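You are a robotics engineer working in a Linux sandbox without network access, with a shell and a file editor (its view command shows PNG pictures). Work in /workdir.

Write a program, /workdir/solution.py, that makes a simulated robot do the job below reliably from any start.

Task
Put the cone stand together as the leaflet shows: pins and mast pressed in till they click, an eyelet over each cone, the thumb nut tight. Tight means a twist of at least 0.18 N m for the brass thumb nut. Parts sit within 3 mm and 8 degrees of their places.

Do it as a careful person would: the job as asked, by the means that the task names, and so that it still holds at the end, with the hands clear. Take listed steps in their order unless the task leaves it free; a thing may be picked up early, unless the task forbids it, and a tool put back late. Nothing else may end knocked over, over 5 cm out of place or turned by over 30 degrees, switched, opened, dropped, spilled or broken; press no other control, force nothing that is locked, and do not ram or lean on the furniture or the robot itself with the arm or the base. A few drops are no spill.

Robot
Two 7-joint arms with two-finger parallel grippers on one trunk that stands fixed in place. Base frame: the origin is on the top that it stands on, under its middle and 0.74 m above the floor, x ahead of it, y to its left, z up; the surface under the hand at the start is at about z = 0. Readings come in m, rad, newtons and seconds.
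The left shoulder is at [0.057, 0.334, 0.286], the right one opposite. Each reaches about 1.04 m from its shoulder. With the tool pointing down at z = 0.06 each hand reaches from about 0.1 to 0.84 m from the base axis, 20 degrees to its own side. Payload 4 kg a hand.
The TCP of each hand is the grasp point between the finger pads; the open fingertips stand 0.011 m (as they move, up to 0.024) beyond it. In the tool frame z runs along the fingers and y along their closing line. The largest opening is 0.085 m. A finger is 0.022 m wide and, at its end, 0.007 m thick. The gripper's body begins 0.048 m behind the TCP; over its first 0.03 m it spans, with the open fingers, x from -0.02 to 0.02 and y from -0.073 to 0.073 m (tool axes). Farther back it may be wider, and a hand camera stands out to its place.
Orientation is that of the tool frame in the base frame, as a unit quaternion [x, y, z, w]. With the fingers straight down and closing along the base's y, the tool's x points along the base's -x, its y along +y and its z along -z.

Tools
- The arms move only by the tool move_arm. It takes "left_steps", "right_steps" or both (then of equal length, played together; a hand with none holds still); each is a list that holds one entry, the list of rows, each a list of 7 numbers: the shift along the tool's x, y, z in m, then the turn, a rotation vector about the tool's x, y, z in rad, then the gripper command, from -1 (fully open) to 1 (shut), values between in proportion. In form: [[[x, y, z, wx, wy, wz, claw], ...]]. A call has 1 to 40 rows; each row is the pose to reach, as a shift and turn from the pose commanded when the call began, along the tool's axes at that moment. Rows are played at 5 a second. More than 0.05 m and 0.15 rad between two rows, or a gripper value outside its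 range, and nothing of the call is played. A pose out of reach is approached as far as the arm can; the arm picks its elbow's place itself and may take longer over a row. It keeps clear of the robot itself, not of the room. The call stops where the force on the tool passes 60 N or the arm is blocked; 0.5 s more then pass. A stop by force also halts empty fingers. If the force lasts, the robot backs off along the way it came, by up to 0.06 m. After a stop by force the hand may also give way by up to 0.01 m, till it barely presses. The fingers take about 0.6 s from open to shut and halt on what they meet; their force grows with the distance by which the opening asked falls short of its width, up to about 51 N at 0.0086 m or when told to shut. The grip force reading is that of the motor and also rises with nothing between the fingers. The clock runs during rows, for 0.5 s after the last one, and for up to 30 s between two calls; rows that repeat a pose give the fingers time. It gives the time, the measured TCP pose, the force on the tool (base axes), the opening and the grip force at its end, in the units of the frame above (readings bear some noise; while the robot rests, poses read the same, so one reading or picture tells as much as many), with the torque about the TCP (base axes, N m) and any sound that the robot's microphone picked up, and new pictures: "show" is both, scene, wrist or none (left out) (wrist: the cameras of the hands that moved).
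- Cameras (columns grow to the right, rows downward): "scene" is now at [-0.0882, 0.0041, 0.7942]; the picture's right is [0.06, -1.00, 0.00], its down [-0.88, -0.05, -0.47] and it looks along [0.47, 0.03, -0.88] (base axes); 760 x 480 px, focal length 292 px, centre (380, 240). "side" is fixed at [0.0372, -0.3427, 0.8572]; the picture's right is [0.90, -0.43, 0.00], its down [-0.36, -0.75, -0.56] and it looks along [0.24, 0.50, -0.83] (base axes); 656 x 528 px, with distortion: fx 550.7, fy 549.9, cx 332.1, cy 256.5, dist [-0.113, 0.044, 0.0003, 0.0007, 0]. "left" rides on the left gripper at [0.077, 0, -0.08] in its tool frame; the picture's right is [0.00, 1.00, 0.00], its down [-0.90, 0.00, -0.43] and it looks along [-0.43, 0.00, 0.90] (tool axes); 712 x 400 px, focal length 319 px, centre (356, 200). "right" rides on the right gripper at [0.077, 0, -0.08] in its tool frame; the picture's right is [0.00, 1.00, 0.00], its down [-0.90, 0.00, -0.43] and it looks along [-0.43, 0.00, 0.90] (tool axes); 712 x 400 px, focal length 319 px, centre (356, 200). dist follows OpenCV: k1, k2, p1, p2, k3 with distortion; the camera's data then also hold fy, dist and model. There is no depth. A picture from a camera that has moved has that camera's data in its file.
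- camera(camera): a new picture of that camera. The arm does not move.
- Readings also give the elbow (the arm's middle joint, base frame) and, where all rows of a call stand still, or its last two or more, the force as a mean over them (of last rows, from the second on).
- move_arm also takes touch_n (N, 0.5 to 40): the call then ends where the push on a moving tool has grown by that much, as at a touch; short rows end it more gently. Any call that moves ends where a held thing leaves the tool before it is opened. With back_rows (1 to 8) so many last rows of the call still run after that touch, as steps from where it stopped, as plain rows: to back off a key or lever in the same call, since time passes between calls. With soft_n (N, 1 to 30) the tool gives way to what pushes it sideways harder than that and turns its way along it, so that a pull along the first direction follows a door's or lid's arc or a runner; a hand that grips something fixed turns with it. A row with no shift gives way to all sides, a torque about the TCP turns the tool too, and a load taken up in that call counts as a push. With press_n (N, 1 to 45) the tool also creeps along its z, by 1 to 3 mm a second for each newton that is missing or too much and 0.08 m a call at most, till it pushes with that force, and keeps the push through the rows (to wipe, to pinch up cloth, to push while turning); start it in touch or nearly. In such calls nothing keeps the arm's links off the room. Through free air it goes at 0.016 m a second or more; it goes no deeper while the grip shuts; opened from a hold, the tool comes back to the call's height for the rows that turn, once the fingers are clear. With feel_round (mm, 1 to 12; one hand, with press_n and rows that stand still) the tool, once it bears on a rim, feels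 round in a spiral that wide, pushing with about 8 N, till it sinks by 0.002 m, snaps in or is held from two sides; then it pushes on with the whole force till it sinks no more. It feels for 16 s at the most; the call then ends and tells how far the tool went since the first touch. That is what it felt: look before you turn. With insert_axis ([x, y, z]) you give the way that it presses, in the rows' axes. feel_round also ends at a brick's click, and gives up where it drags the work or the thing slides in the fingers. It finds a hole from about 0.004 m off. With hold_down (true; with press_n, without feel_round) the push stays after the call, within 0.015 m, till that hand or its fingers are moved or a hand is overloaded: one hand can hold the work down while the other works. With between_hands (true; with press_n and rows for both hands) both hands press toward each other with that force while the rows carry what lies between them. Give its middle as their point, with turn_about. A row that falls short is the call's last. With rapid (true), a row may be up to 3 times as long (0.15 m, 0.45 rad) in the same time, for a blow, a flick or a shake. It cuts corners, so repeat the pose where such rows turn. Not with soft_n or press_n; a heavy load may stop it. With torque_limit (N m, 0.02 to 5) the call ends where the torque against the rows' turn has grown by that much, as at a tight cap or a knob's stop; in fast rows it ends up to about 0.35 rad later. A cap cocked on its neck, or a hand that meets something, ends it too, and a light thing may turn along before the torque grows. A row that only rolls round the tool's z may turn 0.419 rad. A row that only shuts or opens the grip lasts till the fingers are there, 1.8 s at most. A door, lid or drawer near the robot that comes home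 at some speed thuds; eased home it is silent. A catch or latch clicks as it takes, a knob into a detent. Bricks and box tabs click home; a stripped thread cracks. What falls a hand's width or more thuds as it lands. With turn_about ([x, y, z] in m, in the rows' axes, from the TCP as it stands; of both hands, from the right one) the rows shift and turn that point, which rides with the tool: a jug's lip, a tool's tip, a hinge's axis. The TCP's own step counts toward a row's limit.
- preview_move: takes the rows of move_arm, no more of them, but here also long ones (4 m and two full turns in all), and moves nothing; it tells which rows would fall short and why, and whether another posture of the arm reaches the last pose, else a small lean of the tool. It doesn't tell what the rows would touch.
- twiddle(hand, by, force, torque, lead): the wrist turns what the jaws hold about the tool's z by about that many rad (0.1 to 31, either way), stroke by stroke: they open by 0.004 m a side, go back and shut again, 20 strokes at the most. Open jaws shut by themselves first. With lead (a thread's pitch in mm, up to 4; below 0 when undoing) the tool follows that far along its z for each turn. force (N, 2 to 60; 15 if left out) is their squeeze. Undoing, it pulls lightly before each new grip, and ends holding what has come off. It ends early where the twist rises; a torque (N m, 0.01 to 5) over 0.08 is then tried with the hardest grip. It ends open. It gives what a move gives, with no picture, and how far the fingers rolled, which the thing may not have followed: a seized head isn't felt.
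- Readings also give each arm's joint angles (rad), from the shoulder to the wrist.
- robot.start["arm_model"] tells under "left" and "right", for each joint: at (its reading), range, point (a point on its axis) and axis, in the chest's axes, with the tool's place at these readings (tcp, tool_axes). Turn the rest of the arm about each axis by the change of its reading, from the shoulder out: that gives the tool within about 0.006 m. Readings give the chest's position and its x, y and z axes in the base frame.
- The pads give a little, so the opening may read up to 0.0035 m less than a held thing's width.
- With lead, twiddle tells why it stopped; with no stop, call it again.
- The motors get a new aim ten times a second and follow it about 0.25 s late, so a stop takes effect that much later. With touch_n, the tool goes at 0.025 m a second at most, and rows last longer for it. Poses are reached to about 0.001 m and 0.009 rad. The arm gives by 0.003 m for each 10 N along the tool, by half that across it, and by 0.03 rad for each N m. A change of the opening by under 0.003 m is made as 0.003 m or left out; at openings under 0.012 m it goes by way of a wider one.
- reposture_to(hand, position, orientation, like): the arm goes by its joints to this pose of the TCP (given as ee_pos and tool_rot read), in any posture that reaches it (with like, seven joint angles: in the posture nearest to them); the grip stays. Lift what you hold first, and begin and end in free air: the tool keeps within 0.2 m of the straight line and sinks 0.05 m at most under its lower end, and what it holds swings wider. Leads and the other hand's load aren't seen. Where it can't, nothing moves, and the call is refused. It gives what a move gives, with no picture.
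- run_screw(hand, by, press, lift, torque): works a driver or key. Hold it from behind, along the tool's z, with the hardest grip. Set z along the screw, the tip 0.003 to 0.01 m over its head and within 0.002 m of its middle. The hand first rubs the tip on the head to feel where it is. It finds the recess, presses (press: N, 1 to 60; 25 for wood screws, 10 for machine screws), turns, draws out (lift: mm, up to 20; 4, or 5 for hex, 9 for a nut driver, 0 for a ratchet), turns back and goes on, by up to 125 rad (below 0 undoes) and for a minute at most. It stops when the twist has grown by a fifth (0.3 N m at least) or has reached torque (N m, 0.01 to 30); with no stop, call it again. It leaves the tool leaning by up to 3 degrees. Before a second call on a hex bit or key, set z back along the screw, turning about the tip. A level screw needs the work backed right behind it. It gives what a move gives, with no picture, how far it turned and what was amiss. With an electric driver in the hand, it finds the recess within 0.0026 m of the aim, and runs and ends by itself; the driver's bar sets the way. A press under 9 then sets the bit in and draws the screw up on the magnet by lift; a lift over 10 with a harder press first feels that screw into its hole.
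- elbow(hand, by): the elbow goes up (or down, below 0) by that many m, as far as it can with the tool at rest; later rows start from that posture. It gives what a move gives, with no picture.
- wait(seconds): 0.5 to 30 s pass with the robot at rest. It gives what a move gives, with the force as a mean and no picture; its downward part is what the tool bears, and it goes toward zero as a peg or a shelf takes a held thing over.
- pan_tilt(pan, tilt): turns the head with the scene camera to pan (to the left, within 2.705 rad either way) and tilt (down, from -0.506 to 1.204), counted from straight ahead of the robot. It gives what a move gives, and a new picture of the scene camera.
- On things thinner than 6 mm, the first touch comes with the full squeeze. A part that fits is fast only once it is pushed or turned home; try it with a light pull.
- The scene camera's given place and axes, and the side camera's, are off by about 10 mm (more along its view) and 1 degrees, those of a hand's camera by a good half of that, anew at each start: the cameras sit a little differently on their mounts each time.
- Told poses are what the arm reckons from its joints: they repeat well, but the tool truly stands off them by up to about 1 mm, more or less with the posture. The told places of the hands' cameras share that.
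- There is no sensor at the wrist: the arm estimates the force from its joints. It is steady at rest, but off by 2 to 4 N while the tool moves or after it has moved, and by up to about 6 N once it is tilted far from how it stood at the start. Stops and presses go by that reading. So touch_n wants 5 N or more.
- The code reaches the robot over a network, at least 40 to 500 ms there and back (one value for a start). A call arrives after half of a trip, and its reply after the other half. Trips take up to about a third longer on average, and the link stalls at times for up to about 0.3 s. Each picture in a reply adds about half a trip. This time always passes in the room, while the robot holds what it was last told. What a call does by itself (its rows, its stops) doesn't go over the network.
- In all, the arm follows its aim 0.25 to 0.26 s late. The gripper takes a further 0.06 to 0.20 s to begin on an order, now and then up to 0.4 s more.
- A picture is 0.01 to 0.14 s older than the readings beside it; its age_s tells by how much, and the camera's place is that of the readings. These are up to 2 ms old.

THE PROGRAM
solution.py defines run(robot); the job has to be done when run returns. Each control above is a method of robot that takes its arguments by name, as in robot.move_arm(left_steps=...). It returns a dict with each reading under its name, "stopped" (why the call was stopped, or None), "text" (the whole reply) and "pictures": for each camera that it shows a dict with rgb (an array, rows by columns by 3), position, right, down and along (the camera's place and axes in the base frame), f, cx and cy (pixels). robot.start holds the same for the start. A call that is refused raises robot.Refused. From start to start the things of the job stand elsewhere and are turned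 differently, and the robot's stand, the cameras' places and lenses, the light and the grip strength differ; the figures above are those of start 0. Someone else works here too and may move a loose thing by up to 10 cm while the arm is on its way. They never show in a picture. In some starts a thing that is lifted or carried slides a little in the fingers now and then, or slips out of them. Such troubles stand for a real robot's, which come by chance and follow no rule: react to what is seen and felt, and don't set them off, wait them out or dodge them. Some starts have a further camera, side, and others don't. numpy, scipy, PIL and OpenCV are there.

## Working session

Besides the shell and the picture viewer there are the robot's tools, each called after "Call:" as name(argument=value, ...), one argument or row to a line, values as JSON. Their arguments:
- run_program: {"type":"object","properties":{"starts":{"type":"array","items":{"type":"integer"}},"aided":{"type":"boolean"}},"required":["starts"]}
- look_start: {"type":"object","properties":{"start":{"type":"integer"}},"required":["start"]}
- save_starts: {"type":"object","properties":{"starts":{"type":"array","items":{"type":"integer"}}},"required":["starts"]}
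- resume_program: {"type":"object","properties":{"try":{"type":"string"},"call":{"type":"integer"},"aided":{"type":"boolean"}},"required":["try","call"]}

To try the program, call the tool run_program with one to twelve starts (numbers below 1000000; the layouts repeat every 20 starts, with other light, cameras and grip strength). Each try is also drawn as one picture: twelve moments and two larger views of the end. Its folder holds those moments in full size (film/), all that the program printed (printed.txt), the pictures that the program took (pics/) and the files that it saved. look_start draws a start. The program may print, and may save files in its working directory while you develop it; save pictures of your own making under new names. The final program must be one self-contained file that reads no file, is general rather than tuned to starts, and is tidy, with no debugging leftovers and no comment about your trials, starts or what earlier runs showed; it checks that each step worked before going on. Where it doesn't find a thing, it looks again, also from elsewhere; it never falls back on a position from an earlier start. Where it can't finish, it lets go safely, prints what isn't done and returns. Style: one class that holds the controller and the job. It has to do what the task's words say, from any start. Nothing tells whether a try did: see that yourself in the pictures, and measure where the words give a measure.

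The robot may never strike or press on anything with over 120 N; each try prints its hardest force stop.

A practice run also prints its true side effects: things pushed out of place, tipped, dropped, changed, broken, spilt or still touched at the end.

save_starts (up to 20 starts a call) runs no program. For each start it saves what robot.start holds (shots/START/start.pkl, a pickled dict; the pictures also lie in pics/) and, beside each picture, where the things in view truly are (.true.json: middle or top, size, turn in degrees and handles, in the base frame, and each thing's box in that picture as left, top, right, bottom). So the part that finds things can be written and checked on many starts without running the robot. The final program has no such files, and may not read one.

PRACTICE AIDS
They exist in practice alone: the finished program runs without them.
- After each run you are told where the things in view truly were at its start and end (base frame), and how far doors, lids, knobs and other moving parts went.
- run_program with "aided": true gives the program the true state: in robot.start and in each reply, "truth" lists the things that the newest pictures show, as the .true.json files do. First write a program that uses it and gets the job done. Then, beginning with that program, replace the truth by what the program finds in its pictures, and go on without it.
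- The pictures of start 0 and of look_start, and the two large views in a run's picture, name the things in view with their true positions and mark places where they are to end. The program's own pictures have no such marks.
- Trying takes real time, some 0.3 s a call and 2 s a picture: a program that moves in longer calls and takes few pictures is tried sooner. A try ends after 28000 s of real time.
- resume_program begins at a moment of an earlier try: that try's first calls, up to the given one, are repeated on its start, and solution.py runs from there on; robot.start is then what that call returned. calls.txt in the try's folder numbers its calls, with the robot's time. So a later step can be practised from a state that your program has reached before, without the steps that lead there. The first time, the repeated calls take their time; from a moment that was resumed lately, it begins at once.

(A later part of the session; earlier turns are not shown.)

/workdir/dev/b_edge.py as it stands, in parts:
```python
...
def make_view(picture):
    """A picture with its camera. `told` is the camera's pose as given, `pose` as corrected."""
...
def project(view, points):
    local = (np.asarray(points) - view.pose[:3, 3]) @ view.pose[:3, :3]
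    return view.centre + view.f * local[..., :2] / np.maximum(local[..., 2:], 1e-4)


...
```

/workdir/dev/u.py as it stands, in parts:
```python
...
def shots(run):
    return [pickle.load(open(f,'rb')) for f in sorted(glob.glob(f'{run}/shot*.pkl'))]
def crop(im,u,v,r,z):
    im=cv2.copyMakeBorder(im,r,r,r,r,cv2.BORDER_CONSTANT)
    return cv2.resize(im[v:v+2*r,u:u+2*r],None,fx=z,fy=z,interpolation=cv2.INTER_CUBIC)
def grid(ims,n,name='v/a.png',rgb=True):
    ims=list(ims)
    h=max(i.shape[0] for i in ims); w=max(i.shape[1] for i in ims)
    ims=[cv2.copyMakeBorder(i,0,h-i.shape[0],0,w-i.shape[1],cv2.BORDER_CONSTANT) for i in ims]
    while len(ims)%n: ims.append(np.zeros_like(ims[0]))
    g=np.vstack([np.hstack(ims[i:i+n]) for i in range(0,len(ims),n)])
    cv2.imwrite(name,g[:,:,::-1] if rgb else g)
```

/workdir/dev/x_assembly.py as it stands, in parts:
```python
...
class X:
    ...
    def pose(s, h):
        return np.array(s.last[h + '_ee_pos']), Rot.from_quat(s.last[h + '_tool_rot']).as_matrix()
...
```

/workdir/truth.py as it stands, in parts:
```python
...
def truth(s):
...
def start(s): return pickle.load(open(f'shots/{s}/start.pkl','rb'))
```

```bash
cd /workdir; cat dev/b_edge.py; cat dev/meas.py
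```

```text
# ---------------------------------------------------------------- pictures

def make_view(picture):
    """A picture with its camera. `told` is the camera's pose as given, `pose` as corrected."""
    rgb = np.ascontiguousarray(picture["rgb"], np.uint8)
    told = np.eye(4)
    axes = np.column_stack([picture["right"], picture["down"], picture["along"]])
    told[:3, :3] = Rotation.from_matrix(axes).as_matrix()
    told[:3, 3] = picture["position"]
    centre = np.array([picture["cx"], picture["cy"]]) - 0.5
    light = np.log(cv2.GaussianBlur(rgb.astype(np.float32), (0, 0), 0.6) + 12)
    red, green, blue = cv2.split(light)
    tone = cv2.merge([0.3 * red + 0.5 * green + 0.2 * blue, 1.2 * (red - green), 0.7 * (green - blue)])
    return Rec(rgb=rgb, tone=tone, told=told, pose=told, f=picture["f"], centre=centre,
               size=np.array(rgb.shape[1::-1]), screens=[])


def project(view, points):
    local = (np.asarray(points) - view.pose[:3, 3]) @ view.pose[:3, :3]
    return view.centre + view.f * local[..., :2] / np.maximum(local[..., 2:], 1e-4)


def cast(view, pixels, height):
    """Where the rays through these pixels meet the level of that height."""
    flat = (np.asarray(pixels, float) - view.centre) / view.f
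    rays = np.concatenate([flat, np.ones_like(flat[..., :1])], -1) @ view.pose[:3, :3].T
    eye = view.pose[:3, 3]
    return eye + rays * ((height - eye[2]) / np.minimum(rays[..., 2:], -1e-3))


def sample(image, pixels):
    spots = np.asarray(pixels, np.float32)
    rows = np.resize(spots, (-(-spots.size // 2048), 1024, 2))
    out = cv2.remap(image, rows, None, cv2.INTER_LINEAR, borderMode=cv2.BORDER_REPLICATE)
    out = out.reshape((-1,) + image.shape[2:])[:spots.size // 2]
    return out.reshape(spots.shape[:-1] + image.shape[2:])


def in_sight(view, points, skip=None, border=4):
    """Which points lie in the picture, with no known body before them."""
    pixels = project(view, points)
    seen = ((pixels > border) & (pixels < view.size - 1 - border)).all(1)
    for name, body, pose, margin in view.screens:
        if name != skip and seen.any():
            back = inverse(pose)
            seen[seen] = ~hidden(carry(back, points[seen]), carry(back, view.pose[:3, 3]), body, margin)
    return seen


def visible_edges(view, body, pose, name=None):
    eye = carry(inverse(pose), view.pose[:3, 3])
    edges = body.edges
    sight = unit(eye - edges[:, :3])
    first, second = (sight * edges[:, 6:9]).sum(1) > 0, (sight * edges[:, 9:12]).sum(1) > 0
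    index = np.flatnonzero(np.where(edges[:, 13] > 0, first | second, first != second))
    index = index[~hidden(edges[index, :3], eye, body)]
    return index[in_sight(view, carry(pose, edges[index, :3]), name)]


def edge_pixels(view, edges, pose):
    """Where edge samples show, and the direction across each."""
    pixels = project(view, carry(pose, edges[:, :3]))
    along = unit(project(view, carry(pose, edges[:, :3] + 0.2 * MM * edges[:, 3:6])) - pixels)
    return pixels, along[:, ::-1] * [1, -1]


def match_edges(view, body, pose, reach, name=None):
    """For each visible edge sample, the picture's edge within `reach` pixels across it."""
    index = visible_edges(view, body, pose, name)
    if len(index) < 8:
        return None
    pixels, across = edge_pixels(view, body.edges[index], pose)
    along = across[:, ::-1] * [1, -1]
    steps = np.arange(-reach - 1.5, reach + 1.6, 0.5)
    line = pixels[:, None] + steps[:, None] * across[:, None]
    profile = sum(sample(view.tone, line + side * along[:, None]) for side in (-1, 0, 1)) / 3
    slope = norm(profile[:, 4:] - profile[:, :-4])
    steps = steps[3:-3]
    before, here, after = slope[:, :-2], slope[:, 1:-1], slope[:, 2:]
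    peaks = (here >= before) & (here > after)
    merit = peaks * np.sqrt(here) * np.exp(-0.5 * (steps / reach) ** 2)
    rows, best = np.arange(len(index)), merit.argmax(1)
    a, b, c = before[rows, best], here[rows, best], after[rows, best]
    offset = steps[best] + np.clip(0.25 * (a - c) / np.minimum(a - 2 * b + c, -1e-6), -0.25, 0.25)
    strength = peaks[rows, best] * np.clip((b - 0.03) / 0.12, 0, 1)
    return Rec(view=view, index=index, points=body.edges[index, :3], across=across,
               found=pixels + offset[:, None] * across, strength=strength, trust=body.edges[index, 12])


def edge_errors(match, pose):
    """Distances of the model from the found edges in pixels, and how they change with a
    shift and turn of the part (base axes) and of the camera (its own axes)."""
    view = match.view
    points = carry(pose, match.points)
    local = (points - view.pose[:3, 3]) @ view.pose[:3, :3]
    flat = local[:, :2] / local[:, 2:]
    error = ((view.centre + view.f * flat - match.found) * match.across).sum(1)
    by_local = view.f / local[:, 2:] * np.c_[match.across, -(match.across * flat).sum(1)]
    by_point = by_local @ view.pose[:3, :3].T
    by_part = np.c_[by_point, np.cross(points - pose[:3, 3], by_point)]
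    return error, by_part, -np.c_[by_local, np.cross(local, by_local)]


def edge_weights(match, error, reach):
    return match.trust * match.strength / (1 + (error / max(0.5, reach / 3)) ** 2)


def nudged(pose, step):
    out = frame(turn=step[3:]) @ pose
    out[:3, 3] = pose[:3, 3] + step[:3]
    return out
exec(open('/workdir/dev/a_geom.py').read()+open('/workdir/dev/b_edge.py').read())
from dev.u import *
from scipy.optimize import least_squares
def fingers(w):
    w=w*500
    return shape(*[piece(oblong(24,16,y=s*(w+7)),-50,26) for s in(1,-1)],*[piece(oblong(40,60,y=s*(w+28)),-60,-12) for s in(1,-1)])
def toolpose(read,h):
    T=np.eye(4);T[:3,:3]=Rotation.from_quat(read[h+'_tool_rot']).as_matrix();T[:3,3]=read[h+'_ee_pos'];return T
def mkview(s):
    v=make_view(s['pic']);h=s['hand'];v.hand=h
    v.screens=[('hand',fingers(s['read'][h+'_width']),toolpose(s['read'],h),3*MM)]
    v.tool=toolpose(s['read'],h)
    return v
def draw(v,items,z=3,pad=15):
    im=cv2.resize(v.rgb,None,fx=z,fy=z,interpolation=cv2.INTER_CUBIC);al=[]
    for body,pose in items:
        i=visible_edges(v,body,pose);p=project(v,carry(pose,body.edges[i,:3]));al.append(p)
        for q in (p+.5)*z-.5: cv2.circle(im,(int(q[0]*16),int(q[1]*16)),14,(0,255,255),-1,cv2.LINE_AA,4)
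    al=np.vstack(al)
    if len(al)==0: return im[:10,:10]
    a=np.maximum(al.min(0)-pad,0).astype(int)*z;b=(al.max(0)+pad).astype(int)*z
    return im[a[1]:b[1],a[0]:b[0]]
def bundle(views,objs,mount,free_mount=True,reaches=(8,5,3,2,1.5,1.5),verbose=True):
    """objs: dict name -> Rec(make, par(dict), free(list), pose, dof(list), views(list of idx)); mount: dict hand->6vec"""
    hands=sorted({v.hand for v in views}) if free_mount else []
    for reach in reaches:
        for v in views: v.pose=v.told@frame(mount[v.hand][:3],mount[v.hand][3:])
        cols=[];J=[];r=[];W=[]
        off={};n=0
        for h in hands: off[h]=n;n+=6
        for k,o in objs.items(): off[k]=n;n+=len(o.dof)+(len(o.free) if reach<=3 else 0)
        for k,o in objs.items():
            body=o.make(**o.par);fr=o.free if reach<=3 else []
            dE=[]
            for p in fr:
                e=o.make(**{**o.par,p:o.par[p]+1e-5}).edges
                if e.shape!=body.edges.shape: e=body.edges
                dE.append((e[:,:3]-body.edges[:,:3])/1e-5)
            o.rms=[]
            for i in o.views:
                m=match_edges(views[i],body,o.pose,reach)
                if m is None: continue
                e,a,b=edge_errors(m,o.pose);w=edge_weights(m,e,reach)
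                j=np.zeros((len(e),n))
                if hands: j[:,off[views[i].hand]:off[views[i].hand]+6]=b
                j[:,off[k]:off[k]+len(o.dof)]=a[:,o.dof]
                for q,d in enumerate(dE): j[:,off[k]+len(o.dof)+q]=((d[m.index]@o.pose[:3,:3].T)*a[:,:3]).sum(1)
                J.append(j);r.append(e);W.append(w);o.rms.append(round(float(np.sqrt((w*e*e).sum()/w.sum())),2))
        J=np.vstack(J);r=np.concatenate(r);W=np.concatenate(W)
        H=J.T@(J*W[:,None]);H+=np.eye(n)*2
        x=-np.linalg.solve(H,J.T@(W*r));sd=np.sqrt(np.diag(np.linalg.inv(H)))
        for h in hands: mount[h]=mount[h]+x[off[h]:off[h]+6]
        for k,o in objs.items():
            s=np.zeros(6);s[o.dof]=x[off[k]:off[k]+len(o.dof)];o.pose=nudged(o.pose,s)
            if reach<=3:
                for q,p in enumerate(o.free): o.par[p]+=x[off[k]+len(o.dof)+q]
    for v in views: v.pose=v.told@frame(mount[v.hand][:3],mount[v.hand][3:])
    if verbose:
        for h in hands: print(h,(mount[h][:3]*1e3).round(2),np.degrees(mount[h][3:]).round(2))
        for k,o in objs.items(): print(k,(o.pose[:3,3]*1e3).round(2),round(np.degrees(heading(o.pose)),2),{p:round(float(o.par[p]),2) for p in o.free},o.rms)
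def mk_base(L=170,W=110,c=18,h=9,sx=55,sr=11,sz=21,hr=4.2,hz=20,q=22,qz=35,qh=12.5):
    return shape(piece(oblong(L,W,corner=c),0,h,trust=(.3,0,1),step=4),
      *[p for x in(-sx,sx) for p in(piece(ring(sr,x),h,sz,trust=(.2,.2,.5)),mouth(ring(hr,x,20),hz))],
      piece(oblong(q,q),h,qz,trust=(.2,.2,.5)),mouth(oblong(qh,qh),qz))
def mk_bar(sx=55,er=8,ez=9,hr=2.8,hz=8.2,aw=12,az=7,q=20,qz=9,qh=8.5):
    return shape(piece(oblong(2*sx-8,aw),0,az,trust=(.5,0,1)),piece(oblong(q,q),0,qz,trust=(.5,.5,1)),mouth(oblong(qh,qh),qz),
      *[p for x in(-sx,sx) for p in(piece(ring(er,x),0,ez,trust=(.2,.2,1)),mouth(ring(hr,x,16),hz))])
def mk_cone(fr=21,fz=4,r0=18.5,r1=15,z1=55,r2=12,z2=60,tr=10,tz=66,hr=4.5):
    return shape(piece(ring(fr),0,fz,trust=(.5,0,.5)),piece(ring(r0),fz,z1,ring(r1),trust=(1,1,.5)),piece(ring(r1),z1,z2,ring(r2)),piece(ring(tr),z2,tz,trust=(1,1,1)),mouth(ring(hr),tz))
def mk_nut(r=12.3,z0=6,z1=16,tr=11.3,tz=17,hr=3):
    return shape(piece(ring(r),z0,z1,trust=(.3,.5,0)),piece(ring(r),z1,tz,ring(tr),trust=(0,0,1)),mouth(ring(hr,0,16),tz))
```

```bash
cd /workdir; cat dev/x0.py; cat dev/x_assembly.py; cat c1.py; cat truth.py; cat dev/u.py
```

```text
import pickle, time
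import numpy as np
from scipy.spatial.transform import Rotation as Rot
def down(yaw, tilt=0.0):
    return Rot.from_euler('z', yaw).as_matrix() @ np.diag([-1., 1, -1]) @ Rot.from_euler('y', tilt).as_matrix()
class X:
    def __init__(s, robot):
        s.r = robot; s.last = robot.start; s.claw = {'left': -1., 'right': -1.}; s.n = 0
        s.truth = {}
        s.note(robot.start)
    def note(s, rep):
        s.last = rep
        for t in rep.get('truth', []) or []:
            s.truth.setdefault(t['name'], [])
            if not any(np.linalg.norm(np.subtract(t['centre'], u['centre'])) < .01 for u in s.truth[t['name']]):
                s.truth[t['name']].append(t)
        return rep
    def pose(s, h):
        return np.array(s.last[h + '_ee_pos']), Rot.from_quat(s.last[h + '_tool_rot']).as_matrix()
    def yaw(s, h):
        R = s.pose(h)[1]
        return np.arctan2(R[1, 1], R[0, 1]) - np.pi / 2
    def go(s, h, p=None, R=None, claw=None, step=.03, astep=.13, turn=None, hold=0, say=False, **kw):
        p0, R0 = s.pose(h)
        p = p0 if p is None else np.array(p, float)
        R = R0 if R is None else R
        if claw is not None: s.claw[h] = claw
        d = R0.T @ (p - p0); w = Rot.from_matrix(R0.T @ R).as_rotvec()
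        if turn is not None: w = np.array([0, 0, turn])
        n = max(1, int(np.ceil(max(np.linalg.norm(d) / step, np.linalg.norm(w) / astep))))
        assert n + hold <= 40, n
        rows = [[*(d * min(i, n) / n), *(w * min(i, n) / n), s.claw[h]] for i in range(1, n + 1 + hold)]
        rows = [[float(v) for v in r] for r in rows]
        t = time.time()
        rep = s.note(s.r.move_arm(**{h + '_steps': [rows]}, **kw))
        p1, R1 = s.pose(h)
        print(h, 'to', p.round(4), 'err', ((p1 - p) * 1e3).round(1), np.degrees(Rot.from_matrix(R1 @ R.T).as_rotvec()).round(2), 'q', rep[h + '_joint angles'], 'w', rep[h + '_width'], rep[h + '_grasp_force'], 'F', rep[h + '_contact_force'], rep[h + '_moment'], rep['stopped'], 't', rep['time'], round(time.time() - t, 1))
        if say: s.say(rep)
        return rep
    def say(s, rep):
        print('   >>', ' | '.join(l for l in rep['text'].split('\n') if not l.startswith(('left_', 'right_', 'chest', 'head', 'time', 'pictures', 'truth'))))
    def shot(s, h, tag=''):
        t = time.time()
        rep = s.r.camera(camera=h)
        s.n += 1
        pickle.dump(dict(pic=rep['pictures'][h], hand=h, read={k: v for k, v in s.last.items() if k not in ('pictures', 'arm_model', 'truth')}, truth=rep.get('truth'), tag=tag), open(f'shot{s.n:03d}.pkl', 'wb'))
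        print('shot', s.n, tag, round(time.time() - t, 1), [k for k in rep if k not in s.last] if s.n == 1 else '')
        return rep
import pickle, time
import numpy as np
from scipy.spatial.transform import Rotation as Rot
def down(yaw, tilt=0.0):
    return Rot.from_euler('z', yaw).as_matrix() @ np.diag([-1., 1, -1]) @ Rot.from_euler('y', tilt).as_matrix()
class X:
    def __init__(s, robot):
        s.r = robot; s.last = robot.start; s.claw = {'left': -1., 'right': -1.}; s.n = 0
        s.truth = {}
        s.note(robot.start)
    def note(s, rep):
        s.last = rep
        for t in rep.get('truth', []) or []:
            s.truth.setdefault(t['name'], [])
            if not any(np.linalg.norm(np.subtract(t['centre'], u['centre'])) < .01 for u in s.truth[t['name']]):
                s.truth[t['name']].append(t)
        return rep
    def pose(s, h):
        return np.array(s.last[h + '_ee_pos']), Rot.from_quat(s.last[h + '_tool_rot']).as_matrix()
    def yaw(s, h):
        R = s.pose(h)[1]
        return np.arctan2(R[1, 1], R[0, 1]) - np.pi / 2
    def go(s, h, p=None, R=None, claw=None, step=.03, astep=.13, turn=None, hold=0, say=False, **kw):
        p0, R0 = s.pose(h)
        p = p0 if p is None else np.array(p, float)
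        R = R0 if R is None else R
        if claw is not None: s.claw[h] = claw
        d = R0.T @ (p - p0); w = Rot.from_matrix(R0.T @ R).as_rotvec()
        if turn is not None: w = np.array([0, 0, turn])
        n = max(1, int(np.ceil(max(np.linalg.norm(d) / step, np.linalg.norm(w) / astep))))
        assert n + hold <= 40, n
        rows = [[*(d * min(i, n) / n), *(w * min(i, n) / n), s.claw[h]] for i in range(1, n + 1 + hold)]
        rows = [[float(v) for v in r] for r in rows]
        t = time.time()
        rep = s.note(s.r.move_arm(**{h + '_steps': [rows]}, **kw))
        p1, R1 = s.pose(h)
        print(h, 'to', p.round(4), 'err', ((p1 - p) * 1e3).round(1), np.degrees(Rot.from_matrix(R1 @ R.T).as_rotvec()).round(2), 'q', rep[h + '_joint angles'], 'w', rep[h + '_width'], rep[h + '_grasp_force'], 'F', rep[h + '_contact_force'], rep[h + '_moment'], rep['stopped'], 't', rep['time'], round(time.time() - t, 1))
        if say: s.say(rep)
        return rep
    def say(s, rep):
        print('   >>', ' | '.join(l for l in rep['text'].split('\n') if not l.startswith(('left_', 'right_', 'chest', 'head', 'time', 'pictures', 'truth'))))
    def shot(s, h, tag=''):
        t = time.time()
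        rep = s.r.camera(camera=h)
        s.n += 1
        pickle.dump(dict(pic=rep['pictures'][h], hand=h, read={k: v for k, v in s.last.items() if k not in ('pictures', 'arm_model', 'truth')}, truth=rep.get('truth'), tag=tag), open(f'shot{s.n:03d}.pkl', 'wb'))
        print('shot', s.n, tag, round(time.time() - t, 1), [k for k in rep if k not in s.last] if s.n == 1 else '')
        return rep
def run(robot):
    x = X(robot); h = 'right'
    cl = lambda w: 1 - 2 * w / .085
    b = np.array([.2954, .0574, 0]); by = np.radians(159.0 - 180); u = np.array([np.cos(by), np.sin(by), 0]); Z = np.array([0, 0, 1.])
    blk = np.array([.3494, .253, 0]); ky = np.radians(7); ku = np.array([np.cos(ky), np.sin(ky), 0])
    x.go('left', [.45, .55, .40], down(0))
    x.go(h, [.3, -.05, .25]); x.shot('side'); x.shot('scene')
    x.go(h, R=down(-1.57)); x.shot('side'); x.shot('scene')
    x.go(h, R=down(-3.1)); x.shot('side'); x.shot('scene')
    x.go(h, R=down(-1.57)); x.go(h, R=down(0))
    def press(n, rows=5, **kw):
        t = time.time()
        rep = x.note(robot.move_arm(**{h + '_steps': [[[0, 0, 0, 0, 0, 0, x.claw[h]]] * rows]}, press_n=n, **kw))
        print('press', n, kw, rep[h + '_ee_pos'], rep[h + '_contact_force'], rep[h + '_moment'], rep[h + '_width'], rep['stopped'], rep['time']); x.say(rep)
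    for k, (src, dst) in enumerate(((blk - .055 * ku, b - .055 * u), (blk, b + .055 * u))):
        x.go(h, x.pose(h)[0] * [1, 1, 0] + Z * .3)
        x.go(h, src + Z * .3, down(ky), claw=cl(.04))
        x.go(h, src + Z * .14, down(ky)); x.shot(h, 'pin')
        x.go(h, src + Z * .062, down(ky)); x.shot(h, 'pin')
        x.go(h, claw=1, say=True); x.shot(h, 'pin grip')
        x.go(h, src + Z * .14, step=.01, say=True); x.shot(h, 'pin held'); x.shot('side')
        x.go(h, dst + Z * .14, down(by)); x.shot(h, 'pin held')
        x.go(h, dst + Z * .069, down(by)); x.shot(h, 'pin over')
        if k == 0:
            x.go(h, dst + Z * .045, down(by), touch_n=7, step=.002, say=True); x.shot(h, 'pin touch')
            for f in (10, 15, 20, 30, 40): press(f)
        else:
            press(40); press(40)
        x.shot(h, 'pin in')
        x.go(h, claw=cl(.04)); x.go(h, dst + Z * .15); x.shot(h, 'pin done')
    for k, (src, dst) in enumerate(((np.array([.3826, -.2285, 0]), b - .055 * u), (np.array([.268, -.126, 0]), b + .055 * u))):
        x.go(h, src + Z * .16, down(by), claw=-1); x.go(h, src + Z * .1); x.shot(h, 'cone')
        x.go(h, src + Z * .045); x.shot(h, 'cone')
        x.go(h, claw=1, say=True); x.shot(h, 'cone grip')
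        x.go(h, src + Z * .16); x.shot(h, 'cone held'); x.shot('side')
        x.go(h, dst + Z * .16); x.shot(h, 'cone held')
        x.go(h, dst + Z * .135); x.shot(h, 'cone over')
        x.go(h, dst + Z * .06, touch_n=7, step=.004, say=True); x.shot(h, 'cone touch')
        x.go(h, claw=cl(.06)); x.go(h, dst + Z * .16); x.shot(h, 'cone done')
    src = blk + .055 * ku
    x.go(h, b + Z * .26); x.go(h, src + Z * .26, down(ky), claw=cl(.04)); x.shot(h, 'mast')
    x.go(h, src + Z * .2); x.shot(h, 'mast')
    x.go(h, src + Z * .16); x.shot(h, 'mast')
    x.go(h, claw=1, say=True); x.shot(h, 'mast grip')
    x.go(h, src + Z * .27, step=.01, say=True); x.shot(h, 'mast held'); x.shot('side')
    x.go(h, b + Z * .27, down(by)); x.shot(h, 'mast held')
    x.go(h, b + Z * .192); x.shot(h, 'mast over'); x.shot('side')
    [press(f) for f in (6, 6, 10, 15, 20, 25, 30, 35, 40, 45)]; x.shot(h, 'mast in')
    x.go(h, claw=cl(.05)); x.go(h, b + Z * .22); x.shot(h, 'mast done'); x.go(h, b + Z * .26); x.shot(h, 'mast done')
    src = np.array([.3717, -.0621, 0]); ry = np.radians(-168.3 + 180)
    x.go(h, src + Z * .26, down(ry), claw=cl(.045)); x.go(h, src + Z * .08); x.shot(h, 'bar')
    x.go(h, src + Z * .0255, say=True); x.go(h, claw=1, say=True); x.shot(h, 'bar grip')
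    x.go(h, src + Z * .25); x.shot(h, 'bar held'); x.go(h, b + Z * .25, down(by)); x.shot(h, 'bar held')
    x.go(h, b + Z * .226); x.shot(h, 'bar over'); x.shot('side')
    [press(f) for f in (6, 6, 10)]; x.shot(h, 'bar in')
    x.go(h, claw=cl(.05)); x.go(h, b + Z * .25); x.shot(h, 'bar done')
    src = np.array([.318, -.3404, 0])
    x.go(h, src + Z * .25, down(-1.3), claw=cl(.05)); x.go(h, src + Z * .08); x.shot(h, 'nut')
    x.go(h, src + Z * .031, say=True); x.go(h, claw=1, say=True); x.shot(h, 'nut grip')
    x.go(h, src + Z * .25); x.shot(h, 'nut held'); x.go(h, b + Z * .25, down(by - 1.57)); x.shot(h, 'nut held')
    x.go(h, b + Z * .232); x.shot(h, 'nut over'); x.shot('side')
    x.go(h, b + Z * .21, touch_n=6, step=.002, say=True); x.shot(h, 'nut touch')
    for i in range(4):
        rep = x.note(robot.twiddle(hand=h, by=31, force=25, torque=.25, lead=1.0)); print(rep[h + '_ee_pos'], rep[h + '_tool_rot'], rep[h + '_joint angles'], rep['time']); x.say(rep); x.shot(h, 'nut turned'); print([(t['centre'], t['yaw']) for t in robot.camera(camera='side')['truth'] if 'nut' in t['name'] or 'base' in t['name']], rep['text'])
    x.go(h, claw=-1); x.go(h, x.pose(h)[0] + Z * .05); x.shot(h, 'end')
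exec(open('/workdir/dev/a_geom.py').read()+open('/workdir/dev/b_edge.py').read())
from truth import *
from dev.u import grid
def relative(rgb):
    light=np.log(cv2.GaussianBlur(rgb.astype(np.float32),(0,0),0.8)+8)
    r,g,b=cv2.split(light);tone=cv2.merge([g*.5+r*.3+b*.2,r-g,g-b])
    small=cv2.resize(tone,None,fx=.125,fy=.125,interpolation=cv2.INTER_AREA)
    green=small[...,2]*.6-small[...,1]
    ok=(small[...,0]>np.percentile(small[...,0],75)-.9)&(small[...,2]<np.median(small[...,2])+.25)
    anchor=np.percentile(green[ok],85)
    ref=np.median(small[ok&(abs(green-anchor)<.03)],0)
    loc=np.broadcast_to(ref,small.shape)
    for sg in (10,5):
        d=(small-loc)/[.45,.045,.05]
        w=np.exp(-.5*(d*d).sum(2)).astype(np.float32)
        loc=(cv2.GaussianBlur(small*w[...,None],(0,0),sg)+.01*loc)/(cv2.GaussianBlur(w,(0,0),sg)[...,None]+.01)
    return tone-cv2.resize(loc.astype(np.float32),tone.shape[1::-1])
if __name__=='__main__':
  out=[]
  for s in (0,1,3,4,5,8,11,13,16):
    d=start(s)
    for c in ('scene','right'):
        x=relative(d['pictures'][c]['rgb'])
        im=np.clip(128+np.stack([x[...,1]*300,x[...,0]*100,-x[...,2]*300],-1),0,255).astype(np.uint8)
        out.append(cv2.resize(im,(475,290),interpolation=cv2.INTER_AREA))
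  grid(out,4)
  st={}
  for s in range(20):
    d=start(s);T=truth(s)
    for c in ('scene','right','left'):
        v=make_view(d['pictures'][c]);x=relative(v.rgb)
        seen={tuple(t['centre']) for t in json.load(open(f'shots/{s}/pics/000_{c}.true.json'))['things']}
        for k,loc in (('red',[0,0,.03]),('gold',[0,0,.03]),('nut',[0,0,.012]),('base',[.0,.03,.01]),('base',[.0,-.03,.01]),('block',[.027,.0,.032]),('leaf',[0,-.02,.133]),('leaf',[.05,-.05,.08]),('bar',[.025,0,.008]),('pin',[0,0,.035])):
            if k not in T or tuple(T[k][0]['centre']) not in seen: continue
            t=T[k][0];p=project(v,carry(upright([*t['centre'][:2],0],np.radians(t['yaw'])),loc)).astype(int)
            r=14 if k in('red','gold','nut','bar','pin') else 5
            if (p<r).any() or (p>v.size-r).any(): continue
            w=x[p[1]-r:p[1]+r,p[0]-r:p[0]+r].reshape(-1,3)
            key={'red':-w[:,1],'gold':-w[:,2],'nut':-w[:,2],'bar':w[:,0],'pin':w[:,0]}.get(k)
            if key is not None: w=w[np.argsort(key)[:25 if c=='scene' else 90]]
            st.setdefault((k,c=='scene'),[]).append(np.median(w,0))
  np.set_printoptions(precision=2,suppress=True)
  for k,v in sorted(st.items()): print(k,len(v),*np.percentile(v,[5,50,95],axis=0).T)
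import json,glob,pickle
import numpy as np
SH={'cone stand base':'base','red thread cone':'red','gold thread cone':'gold','thread guide bar':'bar','brass thumb nut':'nut','parts block':'block','cone stand leaflet':'leaf','square mast':'mast','spool pin':'pin'}
def truth(s):
    T={}
    for f in glob.glob(f'shots/{s}/pics/*.true.json'):
        for t in json.load(open(f))['things']:
            T[(t['name'],tuple(t['centre']))]=t
    out={}
    for k in sorted(T):
        out.setdefault(SH.get(k[0],'other'),[]).append(T[k])
    return out
def start(s): return pickle.load(open(f'shots/{s}/start.pkl','rb'))
import cv2,numpy as np,glob,pickle,os
def shots(run):
    return [pickle.load(open(f,'rb')) for f in sorted(glob.glob(f'{run}/shot*.pkl'))]
def crop(im,u,v,r,z):
    im=cv2.copyMakeBorder(im,r,r,r,r,cv2.BORDER_CONSTANT)
    return cv2.resize(im[v:v+2*r,u:u+2*r],None,fx=z,fy=z,interpolation=cv2.INTER_CUBIC)
def grid(ims,n,name='v/a.png',rgb=True):
    ims=list(ims)
    h=max(i.shape[0] for i in ims); w=max(i.shape[1] for i in ims)
    ims=[cv2.copyMakeBorder(i,0,h-i.shape[0],0,w-i.shape[1],cv2.BORDER_CONSTANT) for i in ims]
    while len(ims)%n: ims.append(np.zeros_like(ims[0]))
    g=np.vstack([np.hstack(ims[i:i+n]) for i in range(0,len(ims),n)])
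    cv2.imwrite(name,g[:,:,::-1] if rgb else g)
```

View /workdir/start0/pics/000_scene.png

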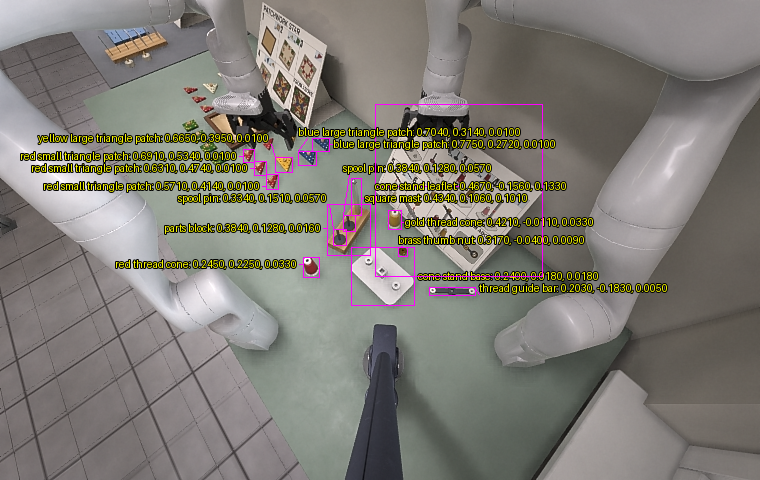

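```bash
cd /workdir; python3 - <<'E'
from truth import *
for s in range(20):
    T=truth(s)
    print(s,' '.join(f"{k}({t['centre'][0]:.2f},{t['centre'][1]:.2f}"+(f",{t['yaw']:.0f})" if k in('base','block','bar','leaf') else ')') for k in ('leaf','base','block','red','gold','bar','nut') for t in T.get(k,[])), '| other:',[(t['name'],np.round(t['centre'],2).tolist()) for t in T.get('other',[])][:3])
d=start(0)
print(d.keys())
print(d['arm_model'])
print({k:v for k,v in d['pictures']['right'].items() if k!='rgb'})
E
```

```text
0 leaf(0.47,-0.16,-135) base(0.24,0.02,-131) block(0.38,0.13,-24) red(0.24,0.23) gold(0.42,-0.01) bar(0.20,-0.18,-88) nut(0.32,-0.04) | other: [('blue large triangle patch', [0.7, 0.31, 0.01]), ('blue large triangle patch', [0.78, 0.27, 0.01]), ('red small triangle patch', [0.57, 0.41, 0.01])]
1 leaf(0.48,-0.08,-136) base(0.28,0.04,78) block(0.42,0.19,-61) red(0.00,-0.21) gold(0.10,-0.13) bar(0.10,0.12,53) nut(0.15,0.26) | other: [('blue large triangle patch', [0.67, 0.35, 0.01]), ('red small triangle patch', [0.54, 0.45, 0.01]), ('yellow large triangle patch', [0.63, 0.43, 0.01])]
2 leaf(0.65,0.05,-90) base(0.20,0.16,130) block(0.44,0.25,5) red(0.34,0.03) gold(0.41,-0.21) bar(0.48,0.03,-71) nut(0.31,-0.15) | other: [('blue large triangle patch', [0.48, 0.57, 0.01]), ('blue large triangle patch', [0.56, 0.59, 0.01]), ('red small triangle patch', [0.31, 0.55, 0.01])]
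3 leaf(0.58,0.02,-86) base(0.30,0.06,159) block(0.35,0.25,7) red(0.38,-0.23) gold(0.27,-0.13) bar(0.37,-0.06,-168) nut(0.32,-0.34) | other: [('blue large triangle patch', [0.43, 0.52, 0.01]), ('blue large triangle patch', [0.51, 0.54, 0.01]), ('red small triangle patch', [0.26, 0.5, 0.01])]
4 leaf(0.53,-0.05,-134) base(0.33,0.10,-135) block(0.47,0.22,-61) red(0.10,0.08) gold(0.28,-0.04) bar(0.42,0.05,-117) nut(0.26,0.16) | other: [('blue large triangle patch', [0.74, 0.35, 0.01]), ('red small triangle patch', [0.61, 0.45, 0.01]), ('red small triangle patch', [0.67, 0.51, 0.01])]
5 leaf(0.64,-0.33,-90) base(0.31,-0.36,-91) block(0.43,-0.17,9) red(0.45,-0.40) gold(0.42,-0.51) bar(0.23,-0.64,-134) nut(0.49,-0.55) | other: [('blue large triangle patch', [0.48, 0.17, 0.01]), ('blue large triangle patch', [0.56, 0.19, 0.01]), ('red small triangle patch', [0.31, 0.15, 0.01])]
6 leaf(0.59,-0.21,-93) base(0.24,-0.14,105) block(0.35,0.07,-8) red(0.47,-0.49) gold(0.37,-0.18) bar(0.26,-0.31,1) nut(0.42,-0.41) | other: [('blue large triangle patch', [0.43, 0.32, 0.01]), ('blue large triangle patch', [0.51, 0.34, 0.01]), ('red small triangle patch', [0.26, 0.3, 0.01])]
7 leaf(0.49,-0.06,-136) base(0.29,0.07,-42) block(0.37,0.31,-12) red(0.21,-0.07) gold(0.14,-0.16) bar(0.06,0.11,-41) nut(0.36,0.16) | other: [('blue large triangle patch', [0.7, 0.38, 0.01]), ('red small triangle patch', [0.57, 0.48, 0.01]), ('red small triangle patch', [0.63, 0.55, 0.01])]
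8 leaf(0.57,0.07,-96) base(0.29,0.19,-5) block(0.27,0.36,37) red(0.36,0.05) gold(0.26,-0.02) bar(0.25,-0.11,-127) nut(0.29,0.05) | other: [('blue large triangle patch', [0.43, 0.62, 0.01]), ('blue large triangle patch', [0.5, 0.64, 0.01]), ('red small triangle patch', [0.26, 0.6, 0.01])]
9 leaf(0.45,-0.13,-134) base(0.23,0.01,-135) block(0.36,0.23,-9) red(0.13,0.09) gold(0.38,-0.01) bar(0.09,-0.13,-143) nut(0.27,-0.12) | other: [('blue large triangle patch', [0.67, 0.28, 0.01]), ('red small triangle patch', [0.54, 0.38, 0.01]), ('red small triangle patch', [0.6, 0.44, 0.01])]
10 leaf(0.57,0.03,-89) base(0.24,0.07,119) block(0.35,0.24,6) red(0.22,-0.10) gold(0.34,-0.24) bar(0.17,-0.22,-51) nut(0.38,0.16) | other: [('blue large triangle patch', [0.43, 0.52, 0.01]), ('blue large triangle patch', [0.51, 0.54, 0.01]), ('red small triangle patch', [0.26, 0.5, 0.01])]
11 leaf(0.52,-0.09,-136) base(0.29,0.12,33) block(0.44,0.23,-48) red(0.47,0.09) gold(0.33,-0.03) bar(0.08,-0.03,-133) nut(0.24,-0.06) | other: [('blue large triangle patch', [0.74, 0.35, 0.01]), ('red small triangle patch', [0.61, 0.45, 0.01]), ('red small triangle patch', [0.67, 0.51, 0.01])]
12 leaf(0.59,0.03,-90) base(0.30,0.01,33) block(0.25,0.21,5) red(0.13,-0.05) gold(0.23,-0.16) bar(0.35,-0.25,-166) nut(0.35,-0.13) | other: [('blue large triangle patch', [0.43, 0.52, 0.01]), ('blue large triangle patch', [0.51, 0.54, 0.01]), ('red small triangle patch', [0.26, 0.5, 0.01])]
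13 leaf(0.63,-0.10,-89) base(0.39,0.04,-26) block(0.33,0.21,8) red(0.45,-0.24) gold(0.44,-0.09) bar(0.23,0.01,55) nut(0.26,-0.18) | other: [('blue large triangle patch', [0.48, 0.47, 0.01]), ('blue large triangle patch', [0.56, 0.49, 0.01]), ('red small triangle patch', [0.31, 0.45, 0.01])]
14 leaf(0.64,-0.17,-92) base(0.22,-0.08,-141) block(0.44,0.06,13) red(0.46,-0.06) gold(0.39,-0.13) bar(0.24,-0.37,81) nut(0.43,-0.25) | other: [('blue large triangle patch', [0.48, 0.37, 0.01]), ('blue large triangle patch', [0.56, 0.39, 0.01]), ('red small triangle patch', [0.31, 0.35, 0.01])]
15 leaf(0.51,-0.04,-132) base(0.28,0.19,-63) block(0.43,0.26,-28) red(0.26,-0.05) gold(0.10,0.18) bar(0.07,-0.15,99) nut(0.18,-0.20) | other: [('green square patch', [0.66, 0.72, 0.01]), ('red small triangle patch', [0.57, 0.48, 0.01]), ('red small triangle patch', [0.63, 0.55, 0.01])]
16 leaf(0.54,0.11,-92) base(0.32,0.08,-110) block(0.31,0.29,20) red(0.17,-0.09) gold(0.37,-0.15) bar(0.21,-0.22,30) nut(0.13,0.08) | other: [('blue large triangle patch', [0.38, 0.57, 0.01]), ('blue large triangle patch', [0.46, 0.59, 0.01])]
17 leaf(0.48,-0.15,-134) base(0.27,0.04,39) red(0.08,-0.09) gold(0.41,-0.01) bar(0.11,-0.16,53) nut(0.11,0.06) | other: [('blue large triangle patch', [0.7, 0.31, 0.01]), ('green square patch', [0.66, 0.65, 0.01]), ('red small triangle patch', [0.57, 0.41, 0.01])]
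18 leaf(0.54,0.05,-91) base(0.26,0.07,-97) block(0.25,0.29,-25) red(0.39,0.06) gold(0.44,-0.25) bar(0.16,-0.15,-120) nut(0.12,0.09) | other: [('blue large triangle patch', [0.38, 0.57, 0.01]), ('blue large triangle patch', [0.46, 0.59, 0.01]), ('yellow large triangle patch', [0.29, 0.6, 0.01])]
19 leaf(0.59,0.03,-92) base(0.23,0.05,-86) block(0.31,0.23,-2) red(0.41,0.13) gold(0.46,-0.22) bar(0.40,-0.12,-57) nut(0.54,-0.25) | other: [('blue large triangle patch', [0.43, 0.52, 0.01]), ('blue large triangle patch', [0.51, 0.54, 0.01]), ('red small triangle patch', [0.26, 0.5, 0.01])]
dict_keys(['stopped', 'text', 'time', 'left_ee_pos', 'left_tool_rot', 'left_contact_force', 'left_moment', 'left_width', 'left_grasp_force', 'left_joint angles', 'left_elbow', 'right_ee_pos', 'right_tool_rot', 'right_contact_force', 'right_moment', 'right_width', 'right_grasp_force', 'right_joint angles', 'right_elbow', 'chest position', 'chest axes', 'head pan, tilt', 'pictures', 'arm_model'])
{'left': {'at': [-0.63355, 0.36303, -0.96115, 1.64288, 0.30805, 1.29748, 2.76024], 'range': [[-3.05433, 3.05433], [-2.19911, 2.19911], [-3.05433, 3.05433], [0.03491, 2.53073], [-3.05433, 3.05433], [-2.04204, 2.04204], [-3.05433, 3.05433]], 'point': [[0.06, 0.33, -0.1283], [0.0568, 0.3343, 0.0], [0.1133, 0.3837, 0.1967], [0.1717, 0.4221, 0.3952], [0.3562, 0.3416, 0.3408], [0.4508, 0.3035, 0.3122], [0.4507, 0.3035, 0.1447]], 'axis': [[0.0, 0.0, -1.0], [-0.592, 0.806, 0.0], [0.2862, 0.2102, 0.9348], [0.2788, 0.9151, -0.2911], [0.8937, -0.3582, -0.2702], [0.3723, 0.9281, 0.0009], [0.0002, 0.0009, -1.0]], 'slides': [False, False, False, False, False, False, False], 'tcp': [0.4508, 0.3036, 0.0027], 'tool_axes': [[-1.0, 0.0001, -0.0002], [0.0001, 1.0, 0.0009], [0.0002, 0.0009, -1.0]]}, 'right': {'at': [0.30596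, 0.40596, -0.37926, 1.39696, 0.14888, 1.36747, 2.45289], 'range': [[-3.05433, 3.05433], [-2.19911, 2.19911], [-3.05433, 3.05433], [0.03491, 2.53073], [-3.05433, 3.05433], [-2.04204, 2.04204], [-3.05433, 3.05433]], 'point': [[0.06, -0.33, -0.1283], [0.0616, -0.3351, 0.0], [0.1428, -0.3162, 0.1933], [0.2182, -0.2861, 0.3875], [0.372, -0.1516, 0.3463], [0.4521, -0.0856, 0.3248], [0.4518, -0.0854, 0.1574]], 'axis': [[0.0, 0.0, 1.0], [-0.3013, 0.9535, 0.0], [-0.3766, -0.119, -0.9187], [-0.6042, 0.7833, 0.1462], [-0.7568, -0.6215, 0.2024], [-0.6345, 0.7729, 0.0009], [0.001, -0.0004, 1.0]], 'slides': [False, False, False, False, False, False, False], 'tcp': [0.4517, -0.0854, 0.0153], 'tool_axes': [[-1.0, 0.0014, 0.001], [0.0014, 1.0, 0.0004], [-0.001, 0.0004, -1.0]]}}
{'position': array([ 0.3749, -0.0856,  0.3822]), 'right': array([ 1.9e-03,  1.0e+00, -6.0e-04]), 'down': array([ 0.9025, -0.0014,  0.4307]), 'along': array([ 0.4307, -0.0014, -0.9025]), 'f': 319.4, 'cx': 356.0, 'cy': 200.0, 'age_s': 0.05}
```

```bash
cd /workdir; python3 - <<'E'
from dev.u import *
S=shots('runs/005_start3')
print([(i,s['hand'],s['tag']) for i,s in enumerate(S)])
from truth import *
a=[S[i]['pic']['rgb'] for i in (0,2)]
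grid(a+[start(5)['pictures']['scene']['rgb'],start(1)['pictures']['scene']['rgb']],2)
zs={}
for s in range(20):
    for k,v in truth(s).items():
        if k!='other': zs.setdefault(k,set()).update(t['centre'][2] for t in v)
print(zs)
E
grep -n -i "twiddle\|rolled\|strokes" runs/005_start3/printed.txt | cut -c1-400 | head; cat runs/005_start3/calls.txt | tail -22 | cut -c1-200
```

```text
[(0, 'side', ''), (1, 'scene', ''), (2, 'side', ''), (3, 'scene', ''), (4, 'side', ''), (5, 'scene', ''), (6, 'right', 'pin'), (7, 'right', 'pin'), (8, 'right', 'pin grip'), (9, 'right', 'pin held'), (10, 'side', ''), (11, 'right', 'pin held'), (12, 'right', 'pin over'), (13, 'right', 'pin touch'), (14, 'right', 'pin in'), (15, 'right', 'pin done'), (16, 'right', 'pin'), (17, 'right', 'pin'), (18, 'right', 'pin grip'), (19, 'right', 'pin held'), (20, 'side', ''), (21, 'right', 'pin held'), (22, 'right', 'pin over'), (23, 'right', 'pin in'), (24, 'right', 'pin done'), (25, 'right', 'cone'), (26, 'right', 'cone'), (27, 'right', 'cone grip'), (28, 'right', 'cone held'), (29, 'side', ''), (30, 'right', 'cone held'), (31, 'right', 'cone over'), (32, 'right', 'cone touch'), (33, 'right', 'cone done'), (34, 'right', 'cone'), (35, 'right', 'cone'), (36, 'right', 'cone grip'), (37, 'right', 'cone held'), (38, 'side', ''), (39, 'right', 'cone held'), (40, 'right', 'cone over'), (41, 'right', 'cone touch'), (42, 'right', 'cone done'), (43, 'right', 'mast'), (44, 'right', 'mast'), (45, 'right', 'mast'), (46, 'right', 'mast grip'), (47, 'right', 'mast held'), (48, 'side', ''), (49, 'right', 'mast held'), (50, 'right', 'mast over'), (51, 'side', ''), (52, 'right', 'mast in'), (53, 'right', 'mast done'), (54, 'right', 'mast done'), (55, 'right', 'bar'), (56, 'right', 'bar grip'), (57, 'right', 'bar held'),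 (58, 'right', 'bar held'), (59, 'right', 'bar over'), (60, 'side', ''), (61, 'right', 'bar in'), (62, 'right', 'bar done'), (63, 'right', 'nut'), (64, 'right', 'nut grip'), (65, 'right', 'nut held'), (66, 'right', 'nut held'), (67, 'right', 'nut over'), (68, 'side', ''), (69, 'right', 'nut touch'), (70, 'right', 'nut turned'), (71, 'right', 'nut turned'), (72, 'right', 'nut turned'), (73, 'right', 'nut turned'), (74, 'right', 'end')]
{'nut': {0.009}, 'base': {0.018}, 'leaf': {0.133}, 'gold': {0.033}, 'block': {0.016}, 'red': {0.033}, 'pin': {0.057}, 'mast': {0.101}, 'bar': {0.005}}
203:   >> fingers rolled: 16.424 | strokes: 6
227:fingers rolled: 16.424
228:strokes: 6
230:   >> fingers rolled: 12.566 | strokes: 5
254:fingers rolled: 12.566
255:strokes: 5
257:   >> fingers rolled: 8.308 | strokes: 5 | stopped: the twist at the wrist rose to the torque asked for
281:fingers rolled: 8.308
282:strokes: 5
285:   >> fingers rolled: 0.017 | strokes: 2 | stopped: the twist at the wrist rose to the torque asked for
159 206.1 s move_arm
160 206.3 s camera
161 207.3 s move_arm
162 207.6 s camera
163 207.9 s camera
164 209.7 s move_arm
165 210.0 s camera
166 280.4 s twiddle
167 280.6 s camera
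168 281.0 s camera
169 344.7 s twiddle
170 344.9 s camera
171 345.3 s camera
172 398.5 s twiddle
173 398.7 s camera
174 399.1 s camera
175 411.3 s twiddle
176 411.5 s camera
177 411.9 s camera
178 413.3 s move_arm
179 414.6 s move_arm
180 414.9 s camera
```

View /workdir/v/a.png

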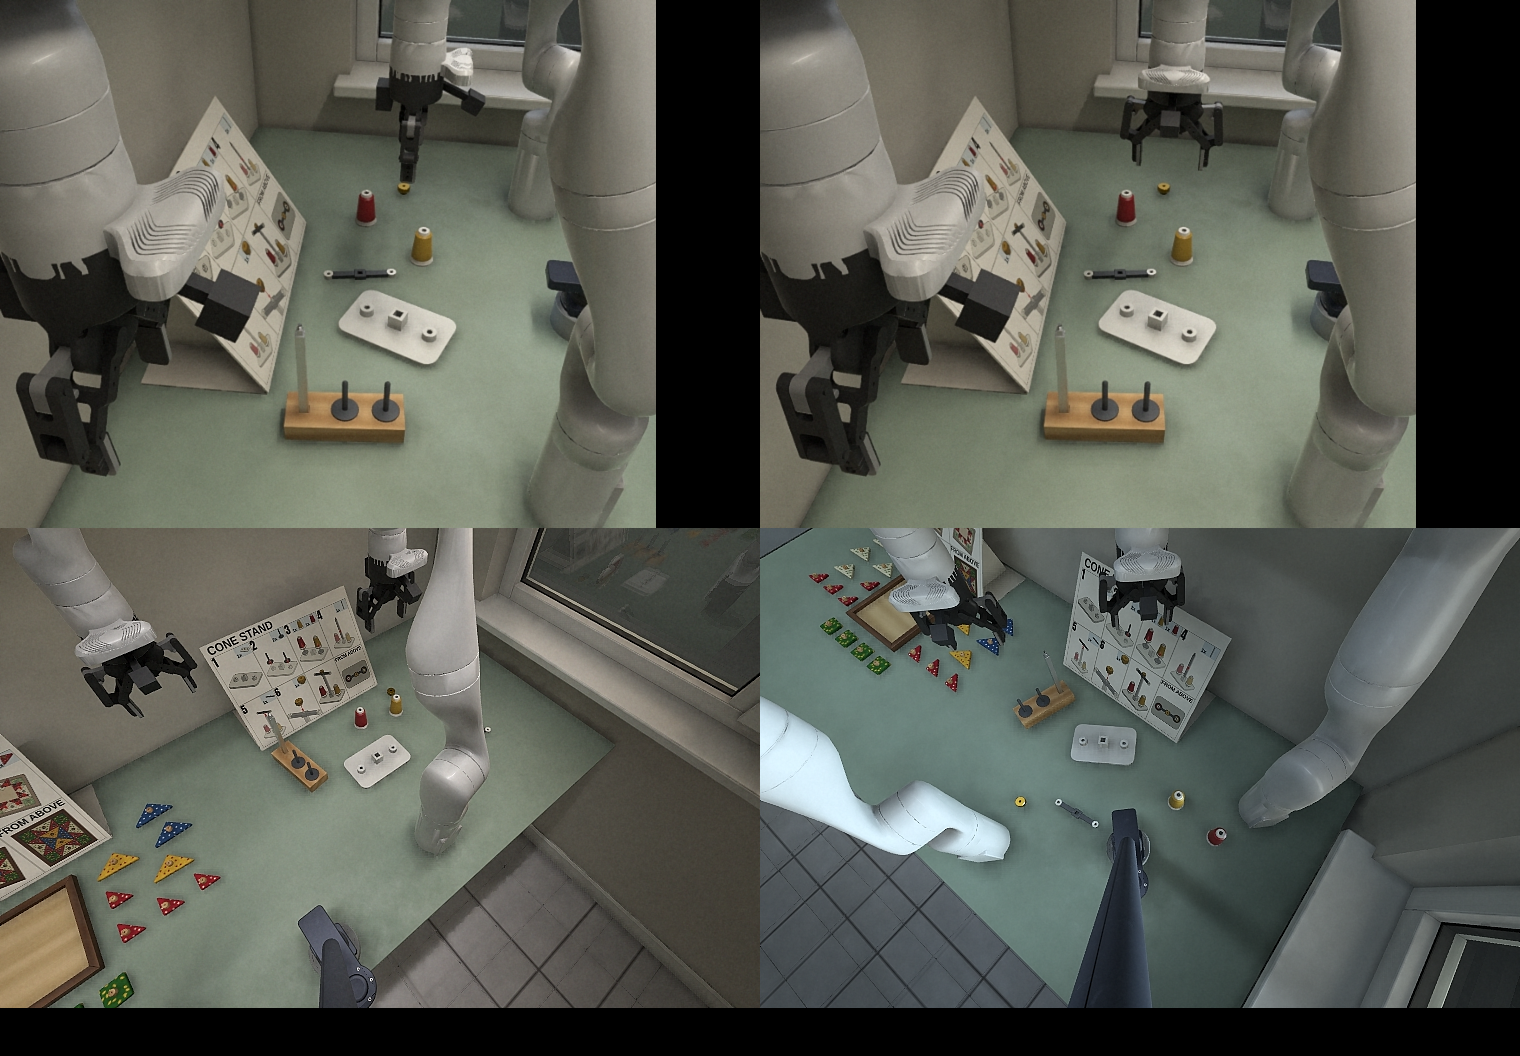

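```bash
cd /workdir; python3 - <<'E'
exec(open('/workdir/dev/a_geom.py').read()+open('/workdir/dev/b_edge.py').read())
from dev.u import *
from truth import *
S=shots('runs/005_start3')
ims=[]
def over(pic,pts,box,z,col=(0,255,255)):
    v=make_view(pic);im=cv2.resize(v.rgb,None,fx=z,fy=z,interpolation=cv2.INTER_CUBIC)
    im=np.clip(im*1.5,0,255).astype(np.uint8)
    for lo,hi in pts:
        c=np.array([[x,y,w] for x in(lo[0],hi[0]) for y in(lo[1],hi[1]) for w in(lo[2],hi[2])])
        p=project(v,c)*z
        for i in range(8):
            for b in(1,2,4):
                if not i&b: cv2.line(im,tuple(p[i].astype(int)),tuple(p[i|b].astype(int)),col,1)
    return im[box[1]*z:box[3]*z,box[0]*z:box[2]*z]
B=[((-.045,-.045,0),(.045,.045,.05)),((-.03,-.03,.05),(.055,.03,.13))]
ims.append(over(S[0]['pic'],B,(456,200,656,400),3))
ims.append(over(start(0)['pictures']['scene'],B,(280,280,480,480),3))
for s in range(20):
    d=start(s)
    if 'side' in d['pictures']:
        v=make_view(d['pictures']['side']);p=project(v,np.array([0,0,.1]))
        print(s,p.round(),v.pose[:3,3])
        if 60<p[0]<600 and 60<p[1]<480 and len(ims)<5:
            x,y=np.clip(p.astype(int)-100,0,[456,328]);ims.append(over(d['pictures']['side'],B,(x,y,x+200,y+200),3))
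ims.append(np.clip(crop(S[2]['pic']['rgb'],412,110,75,4)*1.6,0,255).astype(np.uint8))
grid(ims,3)
E
```

```text
0 [206. 380.] [ 0.0372 -0.3427  0.8572]
1 [472. 244.] [0.4056 0.9366 0.9091]
2 [525. 327.] [-0.0225  0.772   0.6509]
3 [602. 285.] [0.2676 0.7836 0.7285]
4 [360. 142.] [0.7534 0.5323 0.6988]
5 [124. 214.] [ 0.1225 -0.8489  0.8537]
6 [442. 475.] [-0.055   0.2311  0.8403]
7 [537. 252.] [0.2815 0.9302 0.7088]
8 [543. 261.] [0.0651 0.8994 0.7378]
9 [358. 414.] [-0.3931 -0.0769  0.7164]
10 [494. 390.] [-0.1093  0.4112  0.8144]
11 [306. 426.] [-0.2676 -0.1618  0.7096]
12 [486. 278.] [0.2683 0.8409 0.6402]
13 [108. 335.] [ 0.1747 -0.6227  0.7146]
14 [441. 408.] [-0.3337  0.5224  0.916 ]
15 [452. 415.] [-0.4546  0.1873  0.8373]
16 [618. 283.] [0.2358 0.8266 0.6356]
17 [396. 452.] [-0.4076  0.1061  0.7406]
18 [408. 232.] [0.3404 0.7208 0.7668]
19 [418. 320.] [-0.8983  1.2743  1.4352]
```

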